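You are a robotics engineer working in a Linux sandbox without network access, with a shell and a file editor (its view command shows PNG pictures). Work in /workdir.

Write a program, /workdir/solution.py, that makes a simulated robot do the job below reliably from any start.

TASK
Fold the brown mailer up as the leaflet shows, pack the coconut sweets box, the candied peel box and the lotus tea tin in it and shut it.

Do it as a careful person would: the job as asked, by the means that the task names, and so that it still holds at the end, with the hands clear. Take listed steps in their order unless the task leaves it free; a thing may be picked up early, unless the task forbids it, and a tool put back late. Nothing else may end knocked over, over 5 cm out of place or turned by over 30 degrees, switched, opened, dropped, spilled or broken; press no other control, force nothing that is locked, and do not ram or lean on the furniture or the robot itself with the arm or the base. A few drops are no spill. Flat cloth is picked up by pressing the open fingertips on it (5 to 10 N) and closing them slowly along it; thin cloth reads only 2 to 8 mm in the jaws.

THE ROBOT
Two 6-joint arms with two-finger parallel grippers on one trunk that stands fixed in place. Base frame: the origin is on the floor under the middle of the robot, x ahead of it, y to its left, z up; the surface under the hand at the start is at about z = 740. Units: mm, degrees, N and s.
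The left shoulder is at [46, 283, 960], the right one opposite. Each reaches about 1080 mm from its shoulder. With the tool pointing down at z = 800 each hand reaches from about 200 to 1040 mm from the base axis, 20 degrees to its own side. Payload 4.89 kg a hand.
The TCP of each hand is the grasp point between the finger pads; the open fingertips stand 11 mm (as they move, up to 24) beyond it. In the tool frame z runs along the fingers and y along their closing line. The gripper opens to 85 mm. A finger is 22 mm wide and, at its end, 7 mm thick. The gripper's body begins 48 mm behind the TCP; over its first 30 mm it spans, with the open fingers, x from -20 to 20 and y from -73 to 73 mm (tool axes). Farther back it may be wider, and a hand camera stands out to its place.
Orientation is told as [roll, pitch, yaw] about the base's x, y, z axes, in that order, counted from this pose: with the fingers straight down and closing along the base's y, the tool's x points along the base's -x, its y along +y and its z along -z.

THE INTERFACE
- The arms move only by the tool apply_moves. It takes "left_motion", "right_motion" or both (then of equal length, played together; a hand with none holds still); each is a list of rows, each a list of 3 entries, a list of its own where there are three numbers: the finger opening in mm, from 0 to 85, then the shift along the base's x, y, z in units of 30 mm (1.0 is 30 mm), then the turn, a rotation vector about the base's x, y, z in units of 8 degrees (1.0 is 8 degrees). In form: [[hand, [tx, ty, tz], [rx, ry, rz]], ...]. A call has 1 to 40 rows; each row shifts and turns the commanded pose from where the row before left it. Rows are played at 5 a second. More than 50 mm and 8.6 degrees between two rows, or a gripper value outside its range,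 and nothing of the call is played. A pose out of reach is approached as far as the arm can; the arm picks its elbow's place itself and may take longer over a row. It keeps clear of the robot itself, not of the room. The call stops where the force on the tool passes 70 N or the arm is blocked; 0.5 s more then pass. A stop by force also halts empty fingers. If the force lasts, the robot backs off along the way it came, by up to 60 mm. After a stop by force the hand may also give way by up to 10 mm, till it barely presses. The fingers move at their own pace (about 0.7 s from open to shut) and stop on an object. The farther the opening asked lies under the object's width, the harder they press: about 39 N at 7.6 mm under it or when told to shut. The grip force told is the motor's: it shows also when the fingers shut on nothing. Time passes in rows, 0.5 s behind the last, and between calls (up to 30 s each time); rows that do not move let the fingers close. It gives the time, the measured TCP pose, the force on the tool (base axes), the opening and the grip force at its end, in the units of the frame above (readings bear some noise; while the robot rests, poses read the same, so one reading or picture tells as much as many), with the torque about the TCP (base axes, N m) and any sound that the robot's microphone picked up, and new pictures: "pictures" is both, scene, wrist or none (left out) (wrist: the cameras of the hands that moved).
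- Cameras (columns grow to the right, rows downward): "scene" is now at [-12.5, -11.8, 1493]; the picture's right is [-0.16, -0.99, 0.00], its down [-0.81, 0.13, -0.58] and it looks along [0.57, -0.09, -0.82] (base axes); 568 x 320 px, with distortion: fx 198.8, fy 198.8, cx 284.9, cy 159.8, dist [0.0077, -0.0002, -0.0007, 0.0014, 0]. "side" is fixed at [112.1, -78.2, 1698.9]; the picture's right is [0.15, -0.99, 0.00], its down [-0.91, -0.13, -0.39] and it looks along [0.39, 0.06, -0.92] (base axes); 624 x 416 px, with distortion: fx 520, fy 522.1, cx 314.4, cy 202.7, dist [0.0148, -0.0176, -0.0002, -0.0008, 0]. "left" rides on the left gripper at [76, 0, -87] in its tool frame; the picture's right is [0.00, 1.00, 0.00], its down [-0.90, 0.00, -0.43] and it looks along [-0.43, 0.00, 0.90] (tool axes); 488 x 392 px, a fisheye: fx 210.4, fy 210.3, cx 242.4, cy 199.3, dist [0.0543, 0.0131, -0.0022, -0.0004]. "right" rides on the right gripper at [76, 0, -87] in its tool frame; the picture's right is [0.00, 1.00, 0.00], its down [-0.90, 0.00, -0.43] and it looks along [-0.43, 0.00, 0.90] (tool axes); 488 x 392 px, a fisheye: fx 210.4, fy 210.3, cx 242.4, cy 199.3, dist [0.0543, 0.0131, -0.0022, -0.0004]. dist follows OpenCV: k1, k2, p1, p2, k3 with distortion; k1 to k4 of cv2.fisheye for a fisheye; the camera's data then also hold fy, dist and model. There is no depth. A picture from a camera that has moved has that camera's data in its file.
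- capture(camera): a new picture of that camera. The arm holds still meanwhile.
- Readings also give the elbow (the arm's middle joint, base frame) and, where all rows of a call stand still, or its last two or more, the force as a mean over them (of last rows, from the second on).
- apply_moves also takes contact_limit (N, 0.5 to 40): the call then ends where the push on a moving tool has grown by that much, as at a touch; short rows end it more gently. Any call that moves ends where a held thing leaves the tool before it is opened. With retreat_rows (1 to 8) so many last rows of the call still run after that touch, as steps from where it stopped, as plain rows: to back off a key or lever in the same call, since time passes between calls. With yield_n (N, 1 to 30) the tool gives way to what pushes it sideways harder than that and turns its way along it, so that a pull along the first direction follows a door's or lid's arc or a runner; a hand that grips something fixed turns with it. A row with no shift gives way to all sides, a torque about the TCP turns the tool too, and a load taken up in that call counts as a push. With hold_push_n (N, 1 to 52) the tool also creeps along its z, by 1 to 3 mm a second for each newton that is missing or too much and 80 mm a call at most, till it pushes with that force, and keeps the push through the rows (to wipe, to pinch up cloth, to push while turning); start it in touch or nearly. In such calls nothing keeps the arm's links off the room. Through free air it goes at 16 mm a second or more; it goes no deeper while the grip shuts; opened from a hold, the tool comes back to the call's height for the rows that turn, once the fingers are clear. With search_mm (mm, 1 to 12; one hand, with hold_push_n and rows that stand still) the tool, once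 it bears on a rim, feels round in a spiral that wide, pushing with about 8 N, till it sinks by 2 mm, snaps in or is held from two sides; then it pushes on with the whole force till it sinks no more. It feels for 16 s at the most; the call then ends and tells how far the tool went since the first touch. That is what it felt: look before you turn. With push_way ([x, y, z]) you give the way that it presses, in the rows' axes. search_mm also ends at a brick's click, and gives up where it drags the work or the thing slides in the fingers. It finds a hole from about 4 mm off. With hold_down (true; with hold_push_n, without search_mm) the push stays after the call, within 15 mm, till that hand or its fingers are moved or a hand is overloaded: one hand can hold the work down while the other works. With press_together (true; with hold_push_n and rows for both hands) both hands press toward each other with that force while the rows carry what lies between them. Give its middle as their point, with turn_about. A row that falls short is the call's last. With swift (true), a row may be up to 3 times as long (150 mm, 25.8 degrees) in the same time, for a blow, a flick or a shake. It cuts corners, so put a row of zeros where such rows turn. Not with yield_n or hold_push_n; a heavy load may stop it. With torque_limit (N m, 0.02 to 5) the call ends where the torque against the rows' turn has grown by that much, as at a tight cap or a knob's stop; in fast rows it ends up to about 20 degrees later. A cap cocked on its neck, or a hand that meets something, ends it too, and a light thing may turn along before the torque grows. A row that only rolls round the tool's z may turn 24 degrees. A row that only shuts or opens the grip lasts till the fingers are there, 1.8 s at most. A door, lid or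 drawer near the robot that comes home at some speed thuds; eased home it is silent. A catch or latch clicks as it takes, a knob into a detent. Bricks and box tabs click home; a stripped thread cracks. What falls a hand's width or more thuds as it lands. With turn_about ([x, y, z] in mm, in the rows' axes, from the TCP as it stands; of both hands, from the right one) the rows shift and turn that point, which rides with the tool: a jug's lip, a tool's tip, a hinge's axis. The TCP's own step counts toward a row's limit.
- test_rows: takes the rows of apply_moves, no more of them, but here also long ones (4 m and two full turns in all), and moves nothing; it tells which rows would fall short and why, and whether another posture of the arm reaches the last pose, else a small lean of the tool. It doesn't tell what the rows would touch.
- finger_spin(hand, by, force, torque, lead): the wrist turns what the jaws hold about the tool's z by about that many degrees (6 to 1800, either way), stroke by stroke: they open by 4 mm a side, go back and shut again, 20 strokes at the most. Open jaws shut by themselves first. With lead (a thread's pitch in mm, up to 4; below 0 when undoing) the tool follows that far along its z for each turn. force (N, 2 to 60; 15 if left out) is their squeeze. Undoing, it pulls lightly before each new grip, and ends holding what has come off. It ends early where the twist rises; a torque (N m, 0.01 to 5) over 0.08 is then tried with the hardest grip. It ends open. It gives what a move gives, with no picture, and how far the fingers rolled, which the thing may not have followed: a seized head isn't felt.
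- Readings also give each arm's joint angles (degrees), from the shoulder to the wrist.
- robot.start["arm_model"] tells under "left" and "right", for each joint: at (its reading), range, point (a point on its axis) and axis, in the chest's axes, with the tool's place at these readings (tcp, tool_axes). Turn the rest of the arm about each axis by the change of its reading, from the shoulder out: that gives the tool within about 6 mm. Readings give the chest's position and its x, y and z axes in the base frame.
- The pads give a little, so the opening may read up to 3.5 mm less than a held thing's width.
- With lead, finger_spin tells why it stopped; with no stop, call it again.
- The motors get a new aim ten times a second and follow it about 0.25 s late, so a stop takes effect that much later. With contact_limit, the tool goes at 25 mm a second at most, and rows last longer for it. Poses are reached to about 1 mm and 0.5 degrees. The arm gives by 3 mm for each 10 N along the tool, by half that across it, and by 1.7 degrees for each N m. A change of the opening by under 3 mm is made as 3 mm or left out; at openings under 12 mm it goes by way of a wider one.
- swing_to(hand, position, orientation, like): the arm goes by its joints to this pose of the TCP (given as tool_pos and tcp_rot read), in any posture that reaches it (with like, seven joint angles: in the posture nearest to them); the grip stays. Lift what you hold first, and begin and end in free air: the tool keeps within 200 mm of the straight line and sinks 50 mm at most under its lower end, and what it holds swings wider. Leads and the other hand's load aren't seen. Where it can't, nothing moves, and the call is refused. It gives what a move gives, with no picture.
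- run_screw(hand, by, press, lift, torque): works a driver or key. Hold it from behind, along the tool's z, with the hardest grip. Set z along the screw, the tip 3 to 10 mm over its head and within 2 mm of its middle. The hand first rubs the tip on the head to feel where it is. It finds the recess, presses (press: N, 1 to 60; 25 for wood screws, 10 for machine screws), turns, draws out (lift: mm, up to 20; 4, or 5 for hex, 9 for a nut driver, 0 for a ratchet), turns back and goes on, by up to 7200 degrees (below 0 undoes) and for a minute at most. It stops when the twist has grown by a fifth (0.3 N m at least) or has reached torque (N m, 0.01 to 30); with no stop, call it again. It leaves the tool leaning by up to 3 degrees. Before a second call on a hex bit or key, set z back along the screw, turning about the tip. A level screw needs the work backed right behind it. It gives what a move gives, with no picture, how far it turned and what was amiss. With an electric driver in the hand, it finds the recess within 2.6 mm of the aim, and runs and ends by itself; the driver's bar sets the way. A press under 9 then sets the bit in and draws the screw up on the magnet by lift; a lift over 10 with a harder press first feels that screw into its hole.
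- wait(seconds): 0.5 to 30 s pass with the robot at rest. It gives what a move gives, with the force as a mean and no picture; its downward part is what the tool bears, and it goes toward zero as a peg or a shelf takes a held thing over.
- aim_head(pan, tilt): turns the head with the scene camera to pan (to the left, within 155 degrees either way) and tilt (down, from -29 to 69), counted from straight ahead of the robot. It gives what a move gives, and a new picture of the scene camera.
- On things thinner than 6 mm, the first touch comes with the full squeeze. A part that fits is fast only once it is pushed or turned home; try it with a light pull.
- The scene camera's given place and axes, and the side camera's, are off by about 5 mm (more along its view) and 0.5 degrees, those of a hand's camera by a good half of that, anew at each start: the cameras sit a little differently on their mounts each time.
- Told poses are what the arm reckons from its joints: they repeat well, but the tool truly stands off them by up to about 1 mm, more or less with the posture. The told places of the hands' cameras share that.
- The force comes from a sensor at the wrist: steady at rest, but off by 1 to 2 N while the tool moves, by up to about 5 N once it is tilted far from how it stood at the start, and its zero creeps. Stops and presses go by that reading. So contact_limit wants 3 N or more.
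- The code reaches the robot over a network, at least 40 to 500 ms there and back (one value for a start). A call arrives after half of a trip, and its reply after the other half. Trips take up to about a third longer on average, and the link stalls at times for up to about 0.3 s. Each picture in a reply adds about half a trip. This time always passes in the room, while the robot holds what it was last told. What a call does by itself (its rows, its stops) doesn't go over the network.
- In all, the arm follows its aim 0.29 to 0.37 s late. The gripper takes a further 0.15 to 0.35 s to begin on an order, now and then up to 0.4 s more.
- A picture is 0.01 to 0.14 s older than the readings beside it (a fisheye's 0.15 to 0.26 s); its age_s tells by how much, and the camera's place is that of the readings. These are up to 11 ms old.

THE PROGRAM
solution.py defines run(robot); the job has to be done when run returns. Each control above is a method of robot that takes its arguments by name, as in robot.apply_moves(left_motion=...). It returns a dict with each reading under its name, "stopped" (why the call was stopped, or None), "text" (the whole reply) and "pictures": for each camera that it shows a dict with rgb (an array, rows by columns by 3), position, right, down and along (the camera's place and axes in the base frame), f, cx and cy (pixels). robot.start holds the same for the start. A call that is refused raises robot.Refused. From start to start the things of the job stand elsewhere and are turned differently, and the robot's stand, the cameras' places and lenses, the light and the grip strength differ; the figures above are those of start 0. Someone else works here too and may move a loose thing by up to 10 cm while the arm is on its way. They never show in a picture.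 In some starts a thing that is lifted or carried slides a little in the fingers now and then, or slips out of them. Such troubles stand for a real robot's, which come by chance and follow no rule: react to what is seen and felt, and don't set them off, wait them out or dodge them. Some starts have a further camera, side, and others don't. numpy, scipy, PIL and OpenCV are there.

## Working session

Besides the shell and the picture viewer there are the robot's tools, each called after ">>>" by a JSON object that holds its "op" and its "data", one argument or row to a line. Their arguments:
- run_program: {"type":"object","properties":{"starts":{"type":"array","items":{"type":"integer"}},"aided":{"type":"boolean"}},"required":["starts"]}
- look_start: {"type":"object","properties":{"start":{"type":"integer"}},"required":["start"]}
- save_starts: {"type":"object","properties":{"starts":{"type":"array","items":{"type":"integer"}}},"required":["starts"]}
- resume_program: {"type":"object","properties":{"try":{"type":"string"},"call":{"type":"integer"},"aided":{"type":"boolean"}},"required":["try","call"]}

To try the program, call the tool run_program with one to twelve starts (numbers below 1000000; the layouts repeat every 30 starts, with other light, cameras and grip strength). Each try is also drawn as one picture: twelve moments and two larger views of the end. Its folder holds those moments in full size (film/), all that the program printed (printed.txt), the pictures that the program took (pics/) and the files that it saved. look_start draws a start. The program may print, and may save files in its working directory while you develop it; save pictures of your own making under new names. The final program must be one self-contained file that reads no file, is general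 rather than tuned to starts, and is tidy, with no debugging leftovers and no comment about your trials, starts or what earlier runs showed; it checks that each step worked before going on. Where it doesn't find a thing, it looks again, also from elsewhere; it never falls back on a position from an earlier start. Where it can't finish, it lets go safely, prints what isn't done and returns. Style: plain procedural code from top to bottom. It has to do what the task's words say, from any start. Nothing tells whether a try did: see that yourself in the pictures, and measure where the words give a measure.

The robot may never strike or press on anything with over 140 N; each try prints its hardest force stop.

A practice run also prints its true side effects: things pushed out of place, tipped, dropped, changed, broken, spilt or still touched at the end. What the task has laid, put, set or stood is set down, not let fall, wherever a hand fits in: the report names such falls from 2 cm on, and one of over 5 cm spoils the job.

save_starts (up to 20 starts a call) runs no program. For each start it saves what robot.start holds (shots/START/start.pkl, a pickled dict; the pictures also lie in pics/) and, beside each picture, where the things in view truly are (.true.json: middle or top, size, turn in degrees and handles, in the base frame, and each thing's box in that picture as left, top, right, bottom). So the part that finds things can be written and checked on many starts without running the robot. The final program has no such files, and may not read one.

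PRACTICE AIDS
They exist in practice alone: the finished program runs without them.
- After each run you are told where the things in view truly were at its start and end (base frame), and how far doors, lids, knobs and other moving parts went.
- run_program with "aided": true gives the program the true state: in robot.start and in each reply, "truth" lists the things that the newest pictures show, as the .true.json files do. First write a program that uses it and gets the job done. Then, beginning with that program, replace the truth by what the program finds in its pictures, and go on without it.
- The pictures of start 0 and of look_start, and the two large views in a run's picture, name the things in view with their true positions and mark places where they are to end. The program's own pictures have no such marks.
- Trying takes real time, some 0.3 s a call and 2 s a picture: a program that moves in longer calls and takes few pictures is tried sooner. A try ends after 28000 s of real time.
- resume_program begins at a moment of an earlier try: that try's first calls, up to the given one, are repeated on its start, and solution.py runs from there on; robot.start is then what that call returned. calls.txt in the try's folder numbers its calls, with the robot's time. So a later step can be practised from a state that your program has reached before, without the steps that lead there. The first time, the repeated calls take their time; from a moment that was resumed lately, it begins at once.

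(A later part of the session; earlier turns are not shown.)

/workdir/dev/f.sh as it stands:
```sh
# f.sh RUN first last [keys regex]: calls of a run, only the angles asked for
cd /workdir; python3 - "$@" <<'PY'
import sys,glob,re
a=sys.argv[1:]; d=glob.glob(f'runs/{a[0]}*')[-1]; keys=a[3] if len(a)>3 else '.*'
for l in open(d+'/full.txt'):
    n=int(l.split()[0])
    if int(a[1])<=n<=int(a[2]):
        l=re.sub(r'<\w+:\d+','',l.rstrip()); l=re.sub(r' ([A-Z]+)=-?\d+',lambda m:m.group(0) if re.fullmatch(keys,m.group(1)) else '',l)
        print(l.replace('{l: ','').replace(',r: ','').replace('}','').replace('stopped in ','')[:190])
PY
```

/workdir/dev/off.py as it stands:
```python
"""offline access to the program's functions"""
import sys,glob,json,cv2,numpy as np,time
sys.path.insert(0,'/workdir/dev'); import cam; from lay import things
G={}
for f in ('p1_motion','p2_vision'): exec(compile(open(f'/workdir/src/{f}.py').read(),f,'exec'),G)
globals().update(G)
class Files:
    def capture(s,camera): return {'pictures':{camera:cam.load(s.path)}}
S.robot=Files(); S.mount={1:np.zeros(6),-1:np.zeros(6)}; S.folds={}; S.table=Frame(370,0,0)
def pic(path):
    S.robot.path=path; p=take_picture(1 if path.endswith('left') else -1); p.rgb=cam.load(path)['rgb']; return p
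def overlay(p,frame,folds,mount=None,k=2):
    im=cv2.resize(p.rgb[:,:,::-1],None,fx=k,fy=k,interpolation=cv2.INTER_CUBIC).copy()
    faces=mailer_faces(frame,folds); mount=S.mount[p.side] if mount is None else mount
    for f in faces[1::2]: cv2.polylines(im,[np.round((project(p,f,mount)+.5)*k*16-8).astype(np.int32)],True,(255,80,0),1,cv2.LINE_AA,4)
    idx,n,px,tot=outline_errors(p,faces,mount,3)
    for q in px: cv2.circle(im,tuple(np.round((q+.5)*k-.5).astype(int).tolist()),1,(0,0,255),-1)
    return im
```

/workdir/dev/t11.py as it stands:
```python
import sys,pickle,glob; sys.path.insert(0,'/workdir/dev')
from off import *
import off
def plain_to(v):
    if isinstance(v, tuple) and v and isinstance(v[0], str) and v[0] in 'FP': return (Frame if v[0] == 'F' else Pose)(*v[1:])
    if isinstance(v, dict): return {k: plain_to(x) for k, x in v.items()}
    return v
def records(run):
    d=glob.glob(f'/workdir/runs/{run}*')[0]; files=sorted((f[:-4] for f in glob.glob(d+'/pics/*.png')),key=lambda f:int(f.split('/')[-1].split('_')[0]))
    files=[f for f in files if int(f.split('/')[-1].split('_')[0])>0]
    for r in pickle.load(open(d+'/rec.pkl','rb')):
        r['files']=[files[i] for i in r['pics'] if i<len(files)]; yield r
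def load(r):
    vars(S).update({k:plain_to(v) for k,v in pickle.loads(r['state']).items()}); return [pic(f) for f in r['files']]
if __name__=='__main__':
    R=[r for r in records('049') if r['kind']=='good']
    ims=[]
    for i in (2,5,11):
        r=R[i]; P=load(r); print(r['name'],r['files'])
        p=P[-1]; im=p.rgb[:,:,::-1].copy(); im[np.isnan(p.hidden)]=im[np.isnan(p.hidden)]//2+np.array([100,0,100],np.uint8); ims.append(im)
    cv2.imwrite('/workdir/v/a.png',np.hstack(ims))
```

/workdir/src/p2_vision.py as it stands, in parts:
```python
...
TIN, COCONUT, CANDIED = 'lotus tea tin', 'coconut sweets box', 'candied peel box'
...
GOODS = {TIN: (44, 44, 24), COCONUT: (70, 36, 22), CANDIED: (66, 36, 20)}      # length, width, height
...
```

```bash
cd /workdir && sh dev/f.sh 066_start83 169 232 'L..|BW|FW'; echo; grep -A40 'STAGE 7' runs/066_start85/log.txt | head -3 | cut -c1-150; n=$(grep 'STAGE 7' runs/066_start85/log.txt | sed -E 's/.*call ([0-9]+).*/\1/'); sh dev/f.sh 066_start85 $n $((n+22)) 'L..|BW|FW'
```

```text
169 t373 raise_side_wall:855 [1,-1,1][-1,0,1] g60.5,2.8 BW=77 FW=90 box[0,-1],0
170 t375 raise_side_wall:856 [1,-1,1][-1,0,1] g60.5,2.8 BW=77 FW=90 LBE=78 LFE=83 box[0,-1],0
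171 t377 raise_side_wall:857 [0,-1,1][0,0,1] g60.5,2.8 BW=77 FW=90 LBE=78 LFE=83 box[0,-1],0
172 t379 raise_side_wall:858 [0,0,0][0,-1,1] g60.5,3.1 FW=90 LBE=78 LFE=83 LIW=9 LOW=17 LWT=10 box[0,0],0
173 t383 raise_side_wall:860 [0,1,0][0,-1,1] g30.1,2.8 FW=90 LBE=88 LFE=89 LIW=6 LOW=85 LWT=7 box[0,0],0
174 t386 raise_side_wall:861 [0,2,3][0,-1,-1] g30.1,2.8 BW=77 FW=90 LBE=91 LFE=90 LIW=37 LOW=90 LWT=55 box[0,0],0
175 t390 raise_side_wall:862 [0,2,3][0,-1,-1] g30.1,2.8 BW=78 FW=90 LBE=92 LFE=90 LIW=36 LOW=90 LWT=57 box[0,0],0
176 t393 raise_side_wall:863 [0,-2,1][0,0,1] g30.1,2.8 BW=78 FW=90 LBE=78 LIW=18 LOW=50 LWT=30 box[0,0],0
177 t395 stand_by:550 [0,1,-1][0,0,1] g60.1,2.8 BW=78 FW=90 LFE=86 box[0,0],0
178 t396 inspect:558 [0,1,0][0,0,1] g60.1,2.8 BW=77 FW=90 LFE=85 box[0,0],0
180 t402 square_back_wall:811 [-1,-1,1][-1,-1,1] g0.0,2.8 BW=77 FW=90 box[0,-1],0
181 t404 square_back_wall:812 [0,-1,0][-1,-1,1] g0.0,2.8 BW=92 FW=90 box[0,-1],0
182 t410 square_back_wall:813 [0,-1,0][-1,-1,1] g0.0,2.8 BW=92 FW=90 box[0,-1],0
183 t412 square_back_wall:814 [-1,-1,0][0,0,1] g0.0,2.8 BW=84 FW=90 box[0,-1],0
184 t415 square_back_wall:815 [1,0,0][0,0,1] g0.0,2.8 BW=82 FW=90 LFE=85 box[0,-1],0
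185 t418 lock_side_wall:879 [1,-3,1][0,0,1] g58.3,2.8 FW=90 LBE=78 LFE=85 LIW=18 LOW=47 LWT=30 box[0,-1],0
186 t421 lock_side_wall:880 [1,-2,0][0,-1,1] g58.3,2.8 FW=90 LBE=88 LFE=89 LIW=20 LOW=85 LWT=36 box[0,-1],0
187 t422 lock_side_wall:884 [1,-1,2][0,0,1] g58.9,2.8 FW=90 LBE=88 LFE=89 LIW=27 LOW=84 LWT=47 box[0,-1],0
188 t424 lock_side_wall:884 [1,-2,2][-1,0,0] g58.9,2.8 BW=79 FW=90 LBE=88 LFE=89 LIW=33 LOW=85 LWT=59 box[0,-1],0
189 t426 lock_side_wall:884 [1,0,2][-1,0,0] g52.4,2.8 BW=79 FW=90 LBE=88 LFE=89 LIW=35 LOW=86 LWT=71 box[-1,-1],0
190 t428 lock_side_wall:884 [0,0,2][0,1,0] g46.8,2.8 BW=79 FW=90 LBE=88 LFE=89 LIW=40 LOW=87 LWT=80 box[-1,-1],0
191 t429 lock_side_wall:884 [0,-1,2][0,0,-1] g40.0,2.8 BW=79 FW=90 LBE=89 LFE=89 LIW=57 LOW=88 LWT=78 box[-1,-1],0
192 t431 lock_side_wall:884 [0,-1,3][0,1,0] g33.2,3.1 BW=79 FW=90 LBE=89 LFE=89 LIW=73 LOW=88 LWT=78 box[-1,0],0
193 t433 lock_side_wall:886 [0,-1,2][0,1,-1] g24.8,2.8 BW=79 FW=90 LBE=89 LFE=89 LIW=86 LOW=89 LWT=77 box[0,0],0
194 t435 lock_side_wall:886 [0,-2,-1][0,2,1] g17.1,3.1 BW=80 FW=90 LBE=89 LFE=89 LIW=96 LOW=89 LWT=75 box[-1,0],0
195 t437 lock_side_wall:886 [-1,-4,0][0,5,1] g12.7,3.1 BW=80 FW=90 LBE=90 LFE=89 LIW=105 LOW=90 LWT=71 box[-1,1],0
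196 t439 lock_side_wall:886 [0,-4,0][0,3,0] g9.6,3.1 BW=80 FW=90 LBE=90 LFE=90 LIW=111 LOW=90 LWT=69 box[-1,0],0
197 t443 lock_side_wall:888 [0,1,-1][0,0,1] g29.4,2.8 FW=90 LBE=78 LFE=86 LIW=62 LOW=51 LWT=43 box[0,-1],0
198 t445 lock_side_wall:890 [0,1,0][0,0,1] g0.0,2.8 FW=90 LBE=78 LFE=86 LIW=62 LOW=51 LWT=43 box[0,-1],0
199 t446 press:164 [0,0,0][0,-1,0] g0.0,2.8 FW=90 LBE=78 LFE=86 LIW=66 LOW=50 LWT=45 box[0,-1],0
200 t448 press:166 [-1,2,19][1,0,-1] g0.0,2.8 FW=90 LBE=80 LFE=86 LIW=72 LOW=49 LWT=48 box[0,-1],0
201 t449 press:171 [-1,1,16][0,0,0] g0.0,2.8 FW=90 LBE=80 LFE=86 LIW=72 LOW=49 LWT=47 box[0,-1],0
202 t450 lock_side_wall:892 [0,0,-1][0,-1,0] g0.0,2.8 FW=90 LBE=78 LFE=85 LIW=62 LOW=48 LWT=43 box[0,-1],0
203 t452 stand_by:550 [0,1,0][0,0,0] g60.1,2.8 BW=81 FW=90 LFE=85 box[0,-1],0
204 t454 inspect:558 [-1,1,-1][0,0,0] g60.1,2.8 BW=81 FW=90 LFE=85 box[0,-1],0
206 t457 stand_by:550 [-1,1,0][-1,0,1] g60.1,2.8 BW=81 FW=90 LFE=85 LIW=62 box[0,-1],0
207 t459 inspect:558 [-1,1,0][0,0,1] g60.1,2.8 BW=81 FW=90 LFE=85 LIW=62 box[0,-1],0
209 t464 square_back_wall:811 [0,-1,1][-1,0,0] g0.0,2.8 BW=80 FW=90 box[0,1],0
210 t467 square_back_wall:812 [0,-1,0][0,0,0] g0.0,2.8 BW=92 FW=90 box[-1,2],0
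211 t473 square_back_wall:813 [0,-1,0][0,0,0] g0.0,2.8 BW=92 FW=90 box[-1,2],0
212 t474 square_back_wall:814 [-1,-1,0][0,0,1] g0.0,2.8 BW=84 FW=90 box[0,2],0
213 t478 square_back_wall:815 [0,1,0][0,-1,0] g0.0,2.8 BW=83 FW=90 LFE=85 box[0,1],0
214 t480 lock_side_wall:879 [1,-2,0][-1,-1,1] g58.0,2.8 FW=90 LBE=79 LFE=85 LIW=62 LOW=48 LWT=43 box[0,2],0
215 t484 lock_side_wall:880 [1,-1,1][0,-2,1] g58.3,2.8 FW=90 LBE=86 LFE=88 LIW=62 LOW=75 LWT=43 box[0,1],0
216 t486 lock_side_wall:884 [0,-1,0][0,-2,1] g58.3,2.8 FW=90 LBE=86 LFE=88 LIW=62 LOW=78 LWT=43 box[0,1],0
217 t487 lock_side_wall:884 [0,0,0][-1,-2,0] g58.3,2.8 BW=80 FW=90 LBE=85 LFE=88 LIW=62 LOW=75 LWT=43 box[0,1],0
218 t490 lock_side_wall:884 [0,1,0][-1,-1,1] g52.7,2.8 BW=80 FW=89 LBE=86 LFE=88 LIW=67 LOW=78 LWT=48 box[0,1],0
219 t492 lock_side_wall:884 [0,1,1][-1,-1,0] g45.9,2.8 BW=80 FW=90 LBE=87 LFE=89 LIW=75 LOW=82 LWT=51 box[0,1],0
220 t494 lock_side_wall:884 [0,1,0][0,-1,0] g40.3,2.8 BW=80 FW=90 LBE=88 LFE=89 LIW=85 LOW=86 LWT=52 box[0,1],0
221 t496 lock_side_wall:884 [1,0,0][-1,0,1] g33.5,2.8 BW=80 FW=90 LBE=89 LFE=89 LIW=88 LOW=88 LWT=62 box[0,2],0
222 t498 lock_side_wall:886 [0,1,1][-1,0,0] g23.9,2.8 BW=80 FW=90 LBE=89 LFE=89 LIW=97 LOW=89 LWT=65 box[0,2],0
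223 t500 lock_side_wall:886 [-1,-1,-1][0,1,1] g17.1,2.8 BW=80 FW=89 LBE=89 LFE=89 LIW=104 LOW=89 LWT=66 box[0,2],0
224 t503 lock_side_wall:886 [0,-1,-1][0,1,1] g9.6,2.8 BW=80 FW=90 LBE=90 LFE=90 LIW=112 LOW=90 LWT=68 box[0,2],0
225 t505 lock_side_wall:886 [0,-2,0][0,3,1] g9.3,2.8 BW=80 FW=90 LBE=90 LFE=90 LIW=112 LOW=90 LWT=68 box[0,3],0
226 t509 lock_side_wall:888 [0,1,-1][0,-1,0] g30.4,2.8 FW=90 LBE=78 LFE=86 LIW=66 LOW=52 LWT=43 box[0,2],0
227 t510 lock_side_wall:890 [1,1,0][0,0,1] g0.0,2.8 FW=90 LBE=78 LFE=86 LIW=66 LOW=51 LWT=43 box[0,2],0
228 t512 press:164 [0,1,0][-1,0,1] g0.0,2.8 FW=90 LBE=78 LFE=86 LIW=68 LOW=50 LWT=44 box[0,2],0
229 t513 press:166 [-3,0,20][1,0,-1] g0.0,2.8 FW=90 LBE=79 LFE=86 LIW=76 LOW=50 LWT=43 box[0,1],0
230 t515 press:171 [-3,0,16][0,0,-1] g0.0,2.8 FW=90 LBE=79 LFE=86 LIW=76 LOW=50 LWT=43 box[0,1],0
231 t516 lock_side_wall:892 [0,1,-1][0,0,0] g0.0,2.8 FW=90 LBE=78 LFE=85 LIW=66 LOW=49 LWT=43 box[0,2],0
232 t518 stand_by:550 [0,0,0][0,-1,0] g60.5,2.8 BW=81 FW=90 LFE=85 box[0,2],0

STAGE 7 lock the left side wall call 152 t=329.1
  look 178 side_wall_is_locked sh0.92 moved(0.2,0.2,0.2) err(1.4,0.3,0.6) LOW=90 LWT=90 LIW=90 FW=90/90 BW=90/88 LBE=90 LFE=90/89
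STAGE 8 raise the right side wall call 178 t=384.2
153 t334 square_back_wall:811 [-1,-1,0][1,0,1] g0.0,2.8 BW=80 FW=89 box[0,0],-0
154 t336 square_back_wall:812 [0,0,0][1,0,1] g0.0,2.8 BW=92 FW=90 box[0,0],-0
155 t342 square_back_wall:813 [0,-1,-1][1,0,1] g0.0,2.8 BW=92 FW=90 box[0,0],-0
156 t344 square_back_wall:814 [-1,-1,0][1,0,2] g0.0,2.8 BW=86 FW=89 box[0,0],-0
157 t347 square_back_wall:815 [0,0,0][1,-1,1] g0.0,2.8 BW=84 FW=89 LFE=85 box[0,0],-0
158 t350 lock_side_wall:879 [0,0,-1][0,0,1] g57.6,2.8 FW=90 LBE=81 LFE=85 LIW=11 LOW=48 LWT=36 box[0,0],-0
159 t353 lock_side_wall:880 [0,1,-1][1,0,1] g58.0,2.8 FW=90 LBE=88 LFE=89 LIW=13 LOW=86 LWT=44 box[0,0],-0
160 t354 lock_side_wall:884 [0,1,0][1,0,1] g58.0,2.8 FW=90 LBE=89 LFE=89 LIW=17 LOW=86 LWT=56 box[0,0],-0
161 t356 lock_side_wall:884 [0,0,1][1,0,0] g58.0,2.8 BW=82 FW=90 LBE=89 LFE=89 LIW=20 LOW=86 LWT=70 box[0,0],-0
162 t358 lock_side_wall:884 [0,1,1][1,0,1] g52.4,2.8 BW=82 FW=90 LBE=89 LFE=89 LIW=22 LOW=87 LWT=82 box[0,0],-0
163 t359 lock_side_wall:884 [1,1,2][1,0,0] g46.4,2.8 BW=82 FW=90 LBE=89 LFE=89 LIW=27 LOW=88 LWT=89 box[0,0],-0
164 t361 lock_side_wall:884 [0,0,2][1,-1,0] g40.4,2.8 BW=83 FW=90 LBE=89 LFE=89 LIW=42 LOW=88 LWT=90 box[0,0],-0
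165 t363 lock_side_wall:884 [1,0,3][1,-1,0] g32.0,2.8 BW=83 FW=90 LBE=91 LFE=89 LIW=58 LOW=89 LWT=91 box[0,0],-0
166 t364 lock_side_wall:886 [1,1,2][1,-2,0] g23.2,2.8 BW=84 FW=90 LBE=91 LFE=89 LIW=70 LOW=90 LWT=91 box[0,0],-0 STOP row 4 (left hand): the held thing left the tool; the commanded p
167 t366 lock_side_wall:886 [0,1,2][1,-1,0] g23.2,2.8 BW=84 FW=90 LBE=90 LFE=89 LIW=70 LOW=89 LWT=92 box[0,0],-0
168 t368 lock_side_wall:886 [0,0,0][1,0,0] g18.8,2.8 BW=84 FW=90 LBE=89 LFE=89 LIW=87 LOW=89 LWT=80 box[0,0],-0
169 t370 lock_side_wall:886 [0,-1,0][1,1,0] g12.8,2.8 BW=84 FW=90 LBE=89 LFE=89 LIW=104 LOW=90 LWT=71 box[0,0],-0
170 t372 lock_side_wall:886 [0,2,0][1,-2,0] g9.6,2.8 BW=84 FW=90 LBE=90 LFE=90 LIW=110 LOW=90 LWT=70 box[0,0],-0
171 t375 lock_side_wall:888 [0,0,0][1,0,0] g30.4,2.8 FW=90 LBE=89 LFE=89 LIW=104 LOW=90 LWT=75 box[0,0],-0
172 t377 lock_side_wall:890 [0,0,0][1,-1,1] g0.0,2.8 FW=90 LBE=89 LFE=89 LIW=103 LOW=90 LWT=76 box[0,0],-0
173 t378 press:164 [0,1,0][0,0,1] g0.0,2.8 FW=90 LBE=89 LFE=89 LIW=103 LOW=90 LWT=76 box[0,0],-0
174 t380 press:166 [-3,0,17][2,0,0] g0.0,2.8 FW=90 LBE=89 LFE=89 LIW=87 LOW=90 LWT=92 box[0,0],-0 heard: click
```

```bash
cd /workdir && grep -A22 'STAGE 13' runs/066_start84/log.txt | cut -c1-170; sh dev/f.sh 066_start84 280 300 'L|TF'
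```

```text
STAGE 13 pack the candied peel box call 278 t=503.2
  cand 282 pick_up sc0.96 at[243,-287],46 err(-1.2,-1.0,-0) z10 tilt0
  jaws 287 cand True true off [1.0, 1.0]
    0 MOVED 289 pack:1257 brown m [2.0, 26.0, 0.0] tilt 0
  look 291 carry_out sh0.86 moved(1.7,25.5,0.4) err(-1.1,-0.2,-0.0) 
    0 MOVED 292 pack:1260 brown m [-5.0, -87.0, 0.0] tilt 0
    0 MOVED 292 pack:1260 coconut [-3.0, -85.0, 0.0] tilt 0
    0 MOVED 292 pack:1260 lotus t [-8.0, -86.0, 0.0] tilt 0
    0 MOVED 297 pack:1265 coconut [-26.0, -100.0, 0.0] tilt 0
While trying to pack the candied peel box: its place in the mailer is not free.
    299 t550 let_go:183 {l: [1,0,0],r: [0,-1,-1]} g60.5,38.2 RBE=89 RFE=89 RIW=84 ROW=90 RWT=95 box[3,-73],-4 STOP stopped in row 8 (right hand): the force on the tool ch
  look 306 is_packed sh0.91 moved(1.5,-72.9,-4.5) err(-1.7,-0.1,-0.5) 
  lotu 310 is_packed sc0.67 at[1,-35],-5 err(-24.4,30.4,0) z15 tilt0 MISSED
  coco 310 is_packed sc0.00 at[-50,22],61 err(-35.8,70.3,13) z14 tilt0 MISSED
  cand 310 is_packed sc0.02 at[10,84],-33 err(-63.1,328.9,-78) z10 tilt0 MISSED
  lotu 314 is_packed sc0.59 at[-2,-33],-5 err(-27.3,32.2,0) z15 tilt0 MISSED
  coco 314 is_packed sc0.00 at[-50,61],37 err(-32.7,109.2,-11) z14 tilt0 MISSED
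  cand 314 is_packed sc0.02 at[-50,27],69 err(-127.4,276.8,24) z10 tilt0 MISSED
  cand 318 locate sc0.83 at[241,-284],46 err(-2.5,3.4,1) z10 tilt0
RETRY is_packed ('candied peel box',) 318 LWT=89 RBE=89 RIW=84 ROW=90 RWT=95 box[2,0],1
  look 326 hold_at sh0.87 moved(-0.3,0.9,-0.6) err(-1.2,0.6,0.2) 
  look 331 place_for_packing sh0.93 moved(4.0,-0.6,-1.6) err(-1.2,-0.0,-0.4) 
    333 t599 nudge:1222<pack:1233 {l: [1,-1,0],r: [0,0,4]} g60.5,0.0 BW=90 FW=90 LBE=89 LFE=89 LIW=90 LOW=90 LWT=89 RFE=89 RIW=85 RWT=94 box[1,0],0 STOP stopped in row 4 
280 t509 pick_up:1110 [1,-1,0][0,0,0] g60.5,56.6 box[1,0],0
281 t510 pick_up:1111 [1,0,0][0,0,0] g60.5,56.6 box[1,0],0
283 t512 pick_up:1118 [1,0,0][0,0,-1] g60.5,56.6 box[1,0],0
284 t514 pick_up:1119 [1,-1,0][0,0,-1] g60.5,56.6 box[1,0],0
285 t516 pick_up:1121 [1,-1,0][0,0,-1] g60.5,35.9 box[1,0],0
286 t517 pick_up:1122 [1,-1,0][0,0,-1] g60.5,35.9 box[1,0],0
288 t518 pick_up:1125 [1,-1,0][1,0,-2] g60.5,35.9 box[1,0],0
289 t527 pack:1257 [1,-1,0][1,-1,1] g60.5,35.9 box[3,26],0
290 t528 pack:1258 [1,-1,0][1,0,1] g60.5,35.9 box[3,26],0
292 t530 pack:1260 [1,-1,0][1,0,1] g60.5,35.9 box[-2,-61],-2
293 t533 pack:1262 [1,-1,0][-2,-1,8] g60.5,35.9 box[6,-71],-7
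294 t535 lower:1140 [1,0,0][1,-1,2] g60.5,35.9 box[7,-69],-7 STOP row 6 (right hand): the force on the tool changed by as much as
295 t536 lower:1140 [1,-1,0][1,-1,2] g60.5,35.9 box[7,-69],-7 STOP row 3 (right hand): the force on the tool changed by as much as
296 t537 lower:1140 [1,0,0][1,-1,2] g60.5,35.9 box[7,-69],-7 STOP row 3 (right hand): the force on the tool changed by as much as
297 t546 pack:1265 [1,0,0][0,0,-2] g60.5,38.6 box[3,-73],-4
298 t548 let_go:177 [1,0,0][0,0,-1] g60.5,38.6 box[3,-73],-4
299 t550 let_go:183 [1,0,0][0,-1,-1] g60.5,38.2 box[3,-73],-4 STOP row 8 (right hand): the force on the tool changed by as much as
300 t551 let_go:185 [1,-1,0][0,-1,-1] g60.5,51.1 box[3,-73],-4
```

```bash
cd /workdir && python3 - <<'E'
import glob,re
def val(l,k):
    m=re.search(r' '+k+r'=(-?\d+)',l); return int(m.group(1)) if m else None
rows=[]
for d in sorted(glob.glob('runs/05[4-9]_*')+glob.glob('runs/06[0-6]_*')):
    try: L=open(d+'/full.txt').read().split('\n')
    except: continue
    n=int(d.split('start')[1]); 
    bw=[val(l,'BW') for l in L if 'fold_back_wall' in l and val(l,'BW')]
    bw2=[val(l,'BW') for l in L if 'raise_side_wall' in l and val(l,'BW')]
    out=[]
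    for s in 'LR':
        r=[(val(l,s+'WT'),val(l,s+'IW')) for l in L if 'raise_side_wall' in l and (val(l,s+'OW') or 0)>=88 and 45<(val(l,s+'WT') or 0)<84 and (val(l,s+'IW') or 99)<60]
        k=[(val(l,s+'WT'),val(l,s+'IW'),val(l,'BW')) for l in L if 'lock_side_wall' in l and 45<=(val(l,s+'IW') or 0)<=80 and (val(l,s+'OW') or 0)>=85]
        out.append((r[-1] if r else None,k[0] if k else None))
    if bw: rows.append((n%30,d[5:],max(bw),bw2[:1],out))
for r in sorted(rows): print(*r)
E
```

```text
0 054_start0 148 [82] [((77, 12), (94, 52, 85)), ((80, 10), (98, 49, None))]
0 057_start60 146 [79] [((64, 27), (86, 48, 81)), ((78, 10), (98, 49, None))]
0 058_start60 147 [80] [((68, 21), (93, 55, 84)), ((78, 11), (99, 47, None))]
0 060_start60 146 [80] [((67, 25), (89, 45, 82)), ((79, 10), (98, 50, None))]
1 054_start1 147 [81] [((74, 14), (92, 54, 83)), ((79, 10), (98, 50, None))]
1 057_start61 147 [79] [((66, 26), (93, 55, 84)), ((79, 10), (98, 48, None))]
2 054_start2 146 [79] [((65, 26), (92, 55, 84)), ((78, 10), (98, 50, None))]
2 058_start62 147 [79] [((68, 25), (93, 57, 84)), ((80, 10), (98, 51, None))]
3 058_start63 147 [80] [((72, 20), (96, 52, 85)), ((79, 10), (98, 50, None))]
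4 058_start64 147 [80] [((69, 23), (93, 56, 84)), ((79, 10), (99, 47, None))]
5 058_start65 147 [80] [((72, 20), (94, 53, 84)), ((79, 10), (98, 49, None))]
6 054_start6 147 [79] [((67, 25), (93, 54, 84)), ((81, 9), (99, 50, None))]
6 058_start66 147 [79] [((67, 26), (91, 56, 84)), ((79, 10), (98, 49, None))]
7 054_start7 145 [79] [((63, 29), (87, 46, 82)), ((80, 9), (98, 49, None))]
7 063_start67 147 [80] [((69, 21), (92, 55, 83)), ((79, 10), (98, 50, None))]
8 054_start8 148 [81] [((77, 10), (98, 48, 86)), ((80, 9), (98, 50, None))]
8 063_start68 146 [80] [((66, 26), (89, 45, 82)), ((80, 10), (98, 50, None))]
8 066_start68 147 [80] [((71, 20), (93, 56, 84)), ((78, 11), (98, 47, None))]
9 054_start9 146 [80] [((69, 22), (90, 45, 82)), ((78, 10), (98, 50, None))]
9 063_start69 145 [79] [((63, 29), (87, 48, 82)), ((79, 10), (98, 49, None))]
10 054_start10 146 [80] [((69, 22), (94, 53, 84)), ((79, 11), (99, 45, None))]
10 063_start70 148 [80] [((75, 17), (98, 49, 86)), ((79, 10), (99, 49, None))]
11 055_start41 146 [] [(None, None), (None, None)]
11 063_start71 147 [81] [((77, 12), (96, 52, 86)), ((78, 10), (98, 47, None))]
12 055_start42 147 [76] [((53, 42), (94, 54, 84)), ((78, 10), (99, 48, None))]
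12 063_start72 146 [79] [((67, 24), (92, 55, 84)), ((78, 11), (98, 47, None))]
13 055_start43 145 [] [(None, None), (None, None)]
13 063_start73 147 [80] [((68, 24), (92, 56, 83)), ((79, 11), (98, 49, None))]
14 056_start44 148 [81] [((78, 12), (94, 55, 84)), ((80, 10), (99, 47, None))]
14 063_start74 148 [81] [((69, 21), (92, 56, 83)), ((82, 10), (99, 48, None))]
15 056_start45 148 [81] [((71, 21), (91, 57, 83)), ((78, 11), (98, 47, None))]
15 058_start45 146 [79] [((61, 33), (88, 47, 82)), ((78, 11), (98, 48, None))]
15 063_start75 146 [79] [((65, 28), (90, 58, 83)), ((81, 10), (99, 49, None))]
16 056_start46 147 [80] [((67, 25), (91, 59, 83)), ((78, 11), (99, 48, None))]
16 063_start76 145 [80] [((64, 28), (87, 47, 82)), ((77, 11), (99, 49, None))]
17 056_start47 147 [80] [((69, 24), (90, 46, 83)), ((79, 10), (98, 48, None))]
17 065_start77 147 [80] [((69, 23), (94, 54, 84)), ((79, 10), (98, 50, None))]
18 056_start48 147 [79] [((64, 28), (93, 56, 84)), ((79, 10), (99, 46, None))]
18 065_start78 146 [80] [((68, 25), (87, 47, 82)), ((79, 10), (98, 49, None))]
18 066_start108 147 [80] [((72, 20), (98, 46, 86)), ((79, 11), (98, 46, None))]
19 056_start49 147 [80] [((68, 24), (90, 59, 83)), ((79, 10), (98, 49, None))]
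19 065_start79 147 [79] [((63, 28), (93, 55, 84)), ((80, 10), (98, 49, None))]
20 056_start50 147 [80] [((70, 19), (93, 53, 84)), ((81, 8), (98, 52, None))]
20 065_start80 145 [79] [((65, 24), (92, 55, 84)), ((78, 11), (99, 46, None))]
21 057_start51 147 [80] [((71, 22), (94, 53, 85)), ((79, 9), (98, 48, None))]
21 065_start81 148 [79] [((65, 27), (92, 57, 83)), ((78, 10), (98, 47, None))]
21 066_start111 147 [78] [((63, 28), (92, 54, 84)), ((78, 10), (98, 51, None))]
22 056_start52 147 [79] [((68, 24), (95, 54, 85)), ((79, 10), (98, 50, None))]
22 065_start82 147 [80] [((65, 28), (88, 47, 82)), ((79, 11), (99, 48, None))]
23 056_start53 146 [80] [((71, 22), (91, 57, 84)), ((80, 10), (98, 50, None))]
23 066_start83 144 [77] [((57, 36), (78, 57, 79)), (None, None)]
24 057_start54 146 [80] [((72, 19), (97, 49, 85)), ((79, 10), (99, 50, None))]
24 060_start54 146 [79] [((64, 29), (90, 59, 83)), ((79, 10), (98, 49, None))]
24 066_start84 148 [79] [((64, 28), (93, 57, 84)), ((78, 11), (98, 49, None))]
25 057_start55 146 [79] [((64, 29), (87, 47, 82)), ((79, 10), (99, 49, None))]
25 060_start55 146 [79] [((63, 30), (87, 47, 82)), ((50, 41), (98, 48, None))]
25 066_start85 147 [79] [((67, 25), (91, 58, 83)), ((79, 10), (98, 49, None))]
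26 057_start56 146 [78] [((61, 33), (87, 47, 82)), ((78, 10), (99, 48, None))]
26 060_start56 144 [78] [((61, 32), (89, 45, 82)), (None, (36, 80, None))]
26 066_start86 146 [79] [((64, 28), (91, 56, 83)), ((79, 10), (89, 47, None))]
27 057_start57 147 [78] [((63, 31), (92, 56, 84)), ((79, 10), (98, 50, None))]
27 058_start57 147 [78] [((61, 34), (92, 56, 84)), ((81, 9), (98, 50, None))]
27 066_start87 147 [79] [((66, 26), (94, 54, 84)), ((79, 10), (98, 49, None))]
28 057_start58 147 [80] [((69, 23), (94, 56, 84)), ((79, 10), (98, 49, None))]
28 060_start58 147 [80] [((70, 22), (95, 55, 85)), ((79, 10), (99, 46, None))]
28 066_start88 148 [78] [((61, 32), (94, 53, 84)), ((78, 10), (98, 48, None))]
29 057_start59 147 [80] [((68, 25), (91, 57, 83)), ((80, 9), (98, 48, None))]
29 060_start59 147 [80] [((71, 20), (92, 57, 84)), ((81, 9), (98, 49, None))]
29 066_start89 148 [80] [((68, 23), (92, 56, 83)), ((79, 10), (98, 48, None))]
```

```bash
cd /workdir && for r in 066_start83 063_start71; do echo $r; grep -E 'fold_back_wall|square_back' runs/$r/full.txt | sed -E 's/<[a-z_]+:[0-9]+//g; s/ (L|R)[A-Z]{2}=-?[0-9]+//g; s/\{l: //; s/,r: //; s/\}//' | cut -c1-120 | sed -n 8,22p;  grep -oE '^[0-9]+ t[0-9]+|BW=[0-9]+' runs/$r/full.txt | paste -sd' ' | grep -oE 't[0-9]+ BW=[0-9]+' | awk '{if($2!=l)printf "%s:%s ",$1,substr($2,4); l=$2}'; echo; done
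```

```text
066_start83
79 t139 slide_to_edge:634 [0,1,7][2,0,5] g0.0,0.0  box[4,0],1 
80 t141 slide_to_edge:635 [0,0,-1][-1,0,0] g0.0,0.0  box[3,0],1 
85 t148 slide_to_edge:630 [0,1,0][-1,0,1] g0.0,0.0  box[0,1],-0 
90 t156 slide_to_edge:634 [-1,-2,5][2,1,5] g0.0,0.0  box[2,0],1 
91 t158 slide_to_edge:635 [0,1,-1][0,0,0] g0.0,0.0  box[2,0],1 
96 t167 fold_back_wall:719 [1,1,0][0,0,1] g85.2,0.0  box[0,0],1 
97 t169 fold_back_wall:721 [1,1,2][0,0,1] g85.2,0.0  box[-2,1],1 tz51 
98 t171 fold_back_wall:722 [1,1,2][1,-1,1] g85.2,0.0  box[-2,1],1 tz50 
99 t172 fold_back_wall:723 [0,1,2][0,-1,0] g85.2,0.0  box[-1,0],1 tz43 
100 t174 fold_back_wall:724 [-2,1,5][0,-1,1] g85.6,0.0 BW=4 L=3 box[-1,0],1 tz40 
101 t176 fold_back_wall:725 [1,4,13][0,-2,0] g85.6,0.0 BW=8 L=6 box[0,0],1 tz39 
102 t182 fold_back_wall:726 [-1,0,13][0,-1,1] g85.9,0.0 BW=37 box[0,0],1 
103 t184 fold_back_wall:727 [0,-1,1][0,-1,0] g60.5,0.0 BW=36 box[-3,3],1 
104 t187 fold_back_wall:728 [-1,0,15][1,0,0] g62.3,0.0 BW=36 box[-3,3],1 
105 t194 fold_back_wall:729 [-1,-1,16][1,0,2] g62.3,0.0 BW=123 box[-5,3],-0 
t174:4 t176:8 t182:37 t184:36 t194:123 t197:140 t204:144 t208:84 t230:83 t262:82 t265:81 t282:80 t286:79 t325:78 t343:80 t347:79 t353:78 t370:77 t390:78 t396:77 t404:92 t412:84 t415:82 t424:79 t435:80 t452:81 t464:80 t467:92 t474:84 t478:83 t487:80 t518:81 t526:80 t528:92 t536:84 t539:83 t548:80 t586:92 t594:84 t597:83 t607:80 t661:91 t669:84 t672:83 t680:80 t725:91 t733:84 t736:83 t743:80 t790:92 t799:84 t802:83 t809:80 
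063_start71
71 t116 fold_back_wall:692 [0,-1,3][-1,0,0] g85.3,0.0  box[-2,-1],0 tz57 
72 t118 fold_back_wall:693 [0,-1,3][-1,0,0] g85.3,0.0  box[-2,-1],0 tz57 
73 t120 fold_back_wall:694 [-1,0,2][-1,0,0] g85.3,0.0  box[-2,-1],0 tz47 
74 t121 fold_back_wall:695 [0,1,6][-1,0,0] g85.7,0.0 BW=4 L=3 box[-1,-1],0 tz41 
75 t123 fold_back_wall:696 [0,3,12][-1,-1,-1] g85.7,0.0 BW=8 L=6 box[0,-1],0 tz40 
76 t129 fold_back_wall:697 [2,3,12][-1,0,0] g86.1,0.0 BW=38 box[-1,-1],0 
77 t131 fold_back_wall:698 [0,-1,1][-1,0,0] g60.5,0.0 BW=37 box[-3,1],0 
78 t133 fold_back_wall:699 [-1,1,14][-1,0,0] g62.4,0.0 BW=37 box[-3,1],0 
79 t141 fold_back_wall:700 [-1,1,14][1,0,3] g61.9,0.0 BW=127 box[-4,1],0 
80 t143 fold_back_wall:702 [-1,1,14][3,-2,20] g61.9,0.0 BW=142 box[-4,1],0 
81 t150 fold_back_wall:703 [-1,1,14][1,-1,13] g61.9,0.0 BW=147 box[-4,1],0 
82 t154 fold_back_wall:704 [-1,1,15][0,0,0] g61.9,0.0 BW=86 box[-5,0],-1 
83 t155 fold_back_wall:706 [0,0,0][0,0,0] g59.6,0.0 BW=86 box[-4,1],-1 STOP stopped in row 3 (left hand): the held thing
84 t156 fold_back_wall:706 [0,0,0][-1,0,0] g59.6,0.0 BW=86 box[-4,1],-1 
154 t340 square_back_wall:782 [2,1,-2][0,0,0] g0.0,2.7 BW=82 FW=90 box[0,-1],1 
t121:4 t123:8 t129:38 t131:37 t141:127 t143:142 t150:147 t154:86 t207:84 t218:83 t228:81 t232:80 t268:79 t283:83 t287:82 t293:81 t329:82 t342:91 t350:86 t353:85 t362:84 t367:85 t369:86 t391:88 t429:89 t642:90 t714:88 t717:85 t725:90 t765:91 
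```

```bash
cd /workdir && python3 - <<'E'
import glob,re
def val(l,k):
    m=re.search(r' '+k+r'=(-?\d+)',l); return int(m.group(1)) if m else None
rows=[]
for d in sorted(glob.glob('runs/06[0-6]_*')):
    try: L=open(d+'/full.txt').read().split('\n')
    except: continue
    F=[l for l in L if 'fold_back_wall' in l and (val(l,'BW') or 0)>135]
    if len(F)<2: continue
    G=[l for l in L if 'fold_front_wall' in l and (val(l,'FW') or 0)>125]
    f=lambda l:(val(l,'BW'),re.search(r'r: (\[.*?\])',l).group(1),re.search(r'box(\S+)',l).group(1))
    bw2=[val(l,'BW') for l in L if 'raise_side_wall' in l and val(l,'BW')]
    rows.append((f(F[1])[0],d[5:],f(F[0]),f(F[1]),val(F[1],'LBE'),val(F[1],'RBE'),bw2[:1],[val(l,'FW') for l in G]))
for r in sorted(rows)[::2]: print(*r[1:])
E
```

```text
060_start56 (140, '[3,1,16]', '[-4,1],-1') (144, '[1,1,12]', '[-4,1],-1') -18 -18 [78] [139, 140]
063_start69 (140, '[3,-3,18]', '[-4,1],-0') (145, '[1,-1,13]', '[-4,1],-0') -20 -20 [79] [140, 142]
065_start80 (141, '[5,-3,16]', '[-3,0],-0') (145, '[2,-2,12]', '[-3,0],-0') -21 -21 [79] [136, 136]
060_start55 (141, '[5,-3,16]', '[-3,0],-0') (146, '[1,0,11]', '[-3,0],-0') -24 -24 [79] [135, 135]
063_start68 (141, '[4,-3,17]', '[-3,1],-0') (146, '[2,-1,12]', '[-3,1],-0') -23 -23 [80] [138, 140]
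063_start75 (141, '[2,-2,16]', '[-2,2],0') (146, '[0,0,11]', '[-2,2],0') -22 -22 [79] [140, 142]
066_start86 (141, '[3,0,17]', '[-2,1],0') (146, '[0,0,11]', '[-2,1],0') -21 -21 [79] [139, 140]
060_start59 (142, '[5,-2,19]', '[-2,0],0') (147, '[2,-1,12]', '[-2,0],0') -26 -26 [80] [138, 140]
063_start71 (142, '[3,-2,20]', '[-4,1],0') (147, '[1,-1,13]', '[-4,1],0') -24 -24 [81] [139, 141]
065_start77 (142, '[5,-1,18]', '[-2,1],-0') (147, '[2,0,12]', '[-2,1],-0') -24 -24 [80] [139, 141]
065_start82 (142, '[4,-3,20]', '[-3,0],0') (147, '[1,1,12]', '[-3,0],0') -24 -24 [80] [139, 140]
066_start111 (142, '[5,-1,17]', '[-2,1],1') (147, '[2,-1,11]', '[-2,1],1') -25 -25 [78] [140, 141]
066_start85 (141, '[3,-3,18]', '[-3,1],-1') (147, '[1,-2,13]', '[-3,1],-1') -24 -24 [79] [137, 138]
063_start70 (142, '[4,-3,22]', '[-1,2],1') (148, '[1,-2,14]', '[-1,2],1') -27 -27 [80] [139, 140]
065_start81 (142, '[5,-3,19]', '[-1,1],-0') (148, '[1,-2,13]', '[-1,1],-0') -28 -28 [79] [139, 140]
066_start88 (142, '[6,-2,19]', '[-3,1],-0') (148, '[3,-1,13]', '[-3,1],-0') -27 -27 [78] [139, 140]
```

```bash
cd /workdir && python3 - <<'E'
import sys; sys.path.insert(0,'/workdir/dev')
from t11 import *
R=list(records('066_start84'))
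for i,r in enumerate(R):
    if r['kind']=='mailer' and 'pack:' in r['where']:
        t=r['truth']; print(i,r['where'],r['files'],{n[:4]:(t[n]['centre'],t[n].get('tilt'),t[n].get('yaw')) for n in GOODS if n in t}, t['brown mailer']['centre'])
        last=r
im=cv2.imread(last['files'][0]+'.png'); cv2.imwrite('/workdir/v/a.png',cv2.resize(im,None,fx=2,fy=2,interpolation=cv2.INTER_CUBIC))
E
```

```text
27 find_mailer:1417<pack:1258 ['/workdir/runs/066_start84/pics/272_left'] {'lotu': ([531.0, -72.0, 813.0], 0, -124.0), 'coco': ([672.0, 166.0, 751.0], 0, -99.0), 'cand': ([594.0, -336.0, 750.0], 0, -134.0)} [511.0, -44.0, 741.0]
31 find_mailer:1417<pack:1258 ['/workdir/runs/066_start84/pics/302_right'] {'lotu': ([533.0, -98.0, 755.0], 0, -122.0), 'coco': ([513.0, -11.0, 812.0], 0, 180.0), 'cand': ([594.0, -336.0, 750.0], 0, -134.0)} [511.0, -44.0, 741.0]
36 find_mailer:1417<pack:1258 ['/workdir/runs/066_start84/pics/333_left'] {'lotu': ([535.0, -74.0, 755.0], 0, -122.0), 'coco': ([515.0, 32.0, 754.0], 0, 173.0), 'cand': ([508.0, -49.0, 793.0], 19, 0.0)} [513.0, -18.0, 741.0]
48 find_mailer:1417<pack:1258 ['/workdir/runs/066_start84/pics/392_left'] {'lotu': ([550.0, 1.0, 755.0], 0, -137.0), 'coco': ([514.0, 19.0, 754.0], 0, -128.0), 'cand': ([511.0, -49.0, 788.0], 31, -2.0)} [528.0, 64.0, 741.0]
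61 find_mailer:1417<pack:1258 ['/workdir/runs/066_start84/pics/457_left'] {'lotu': ([542.0, -128.0, 755.0], 0, -132.0), 'coco': ([504.0, -113.0, 754.0], 0, -124.0), 'cand': ([517.0, -46.0, 811.0], 0, 0.0)} [513.0, -67.0, 741.0]
73 find_mailer:1417<pack:1258 ['/workdir/runs/066_start84/pics/511_left'] {'lotu': ([539.0, -106.0, 755.0], 0, -136.0), 'coco': ([502.0, -89.0, 754.0], 0, -126.0), 'cand': ([515.0, -48.0, 811.0], 0, 1.0)} [513.0, -44.0, 741.0]
83 find_mailer:1417<pack:1258 ['/workdir/runs/066_start84/pics/552_left'] {'lotu': ([539.0, -106.0, 755.0], 0, -136.0), 'coco': ([502.0, -89.0, 754.0], 0, -126.0), 'cand': ([514.0, -50.0, 811.0], 0, -1.0)} [513.0, -44.0, 741.0]
93 find_mailer:1417<pack:1258 ['/workdir/runs/066_start84/pics/592_left'] {'lotu': ([539.0, -106.0, 755.0], 0, -136.0), 'coco': ([502.0, -89.0, 754.0], 0, -126.0), 'cand': ([513.0, -50.0, 811.0], 0, -1.0)} [513.0, -44.0, 741.0]
103 find_mailer:1417<pack:1258 ['/workdir/runs/066_start84/pics/632_left'] {'lotu': ([539.0, -106.0, 755.0], 0, -136.0), 'coco': ([502.0, -89.0, 754.0], 0, -126.0), 'cand': ([513.0, -50.0, 811.0], 0, 0.0)} [514.0, -44.0, 741.0]
```

View /workdir/v/a.png

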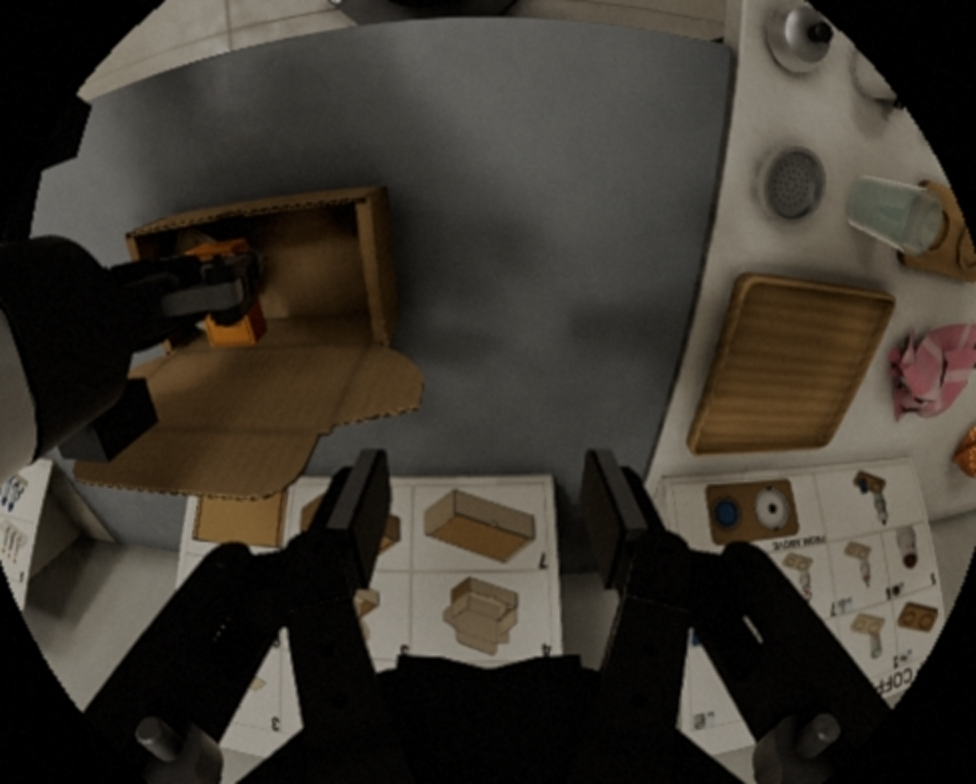

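```bash
cd /workdir && python3 - <<'E'
import sys; sys.path.insert(0,'/workdir/dev')
from t11 import *
ims=[]
for run in ('066_start84','066_start85','066_start68'):
    R=[r for r in records(run) if r['kind']=='good' and r['args'][1]==(-70,70)]
    d=glob.glob(f'/workdir/runs/{run}')[0]; files=sorted((f[:-4] for f in glob.glob(d+'/pics/*.png')),key=lambda f:int(f.split('/')[-1].split('_')[0]))
    row=[]
    for name in GOODS:
        r=[r for r in R if r['name']==name][-1]; i=files.index(r['files'][0])+(name!=TIN)
        row.append(cv2.resize(cv2.imread(files[i]+'.png')[110:310,144:344],None,fx=1.6,fy=1.6,interpolation=cv2.INTER_CUBIC))
    ims.append(np.hstack(row))
cv2.imwrite('/workdir/v/a.png',np.vstack(ims))
E
```

```text
(no output)
```

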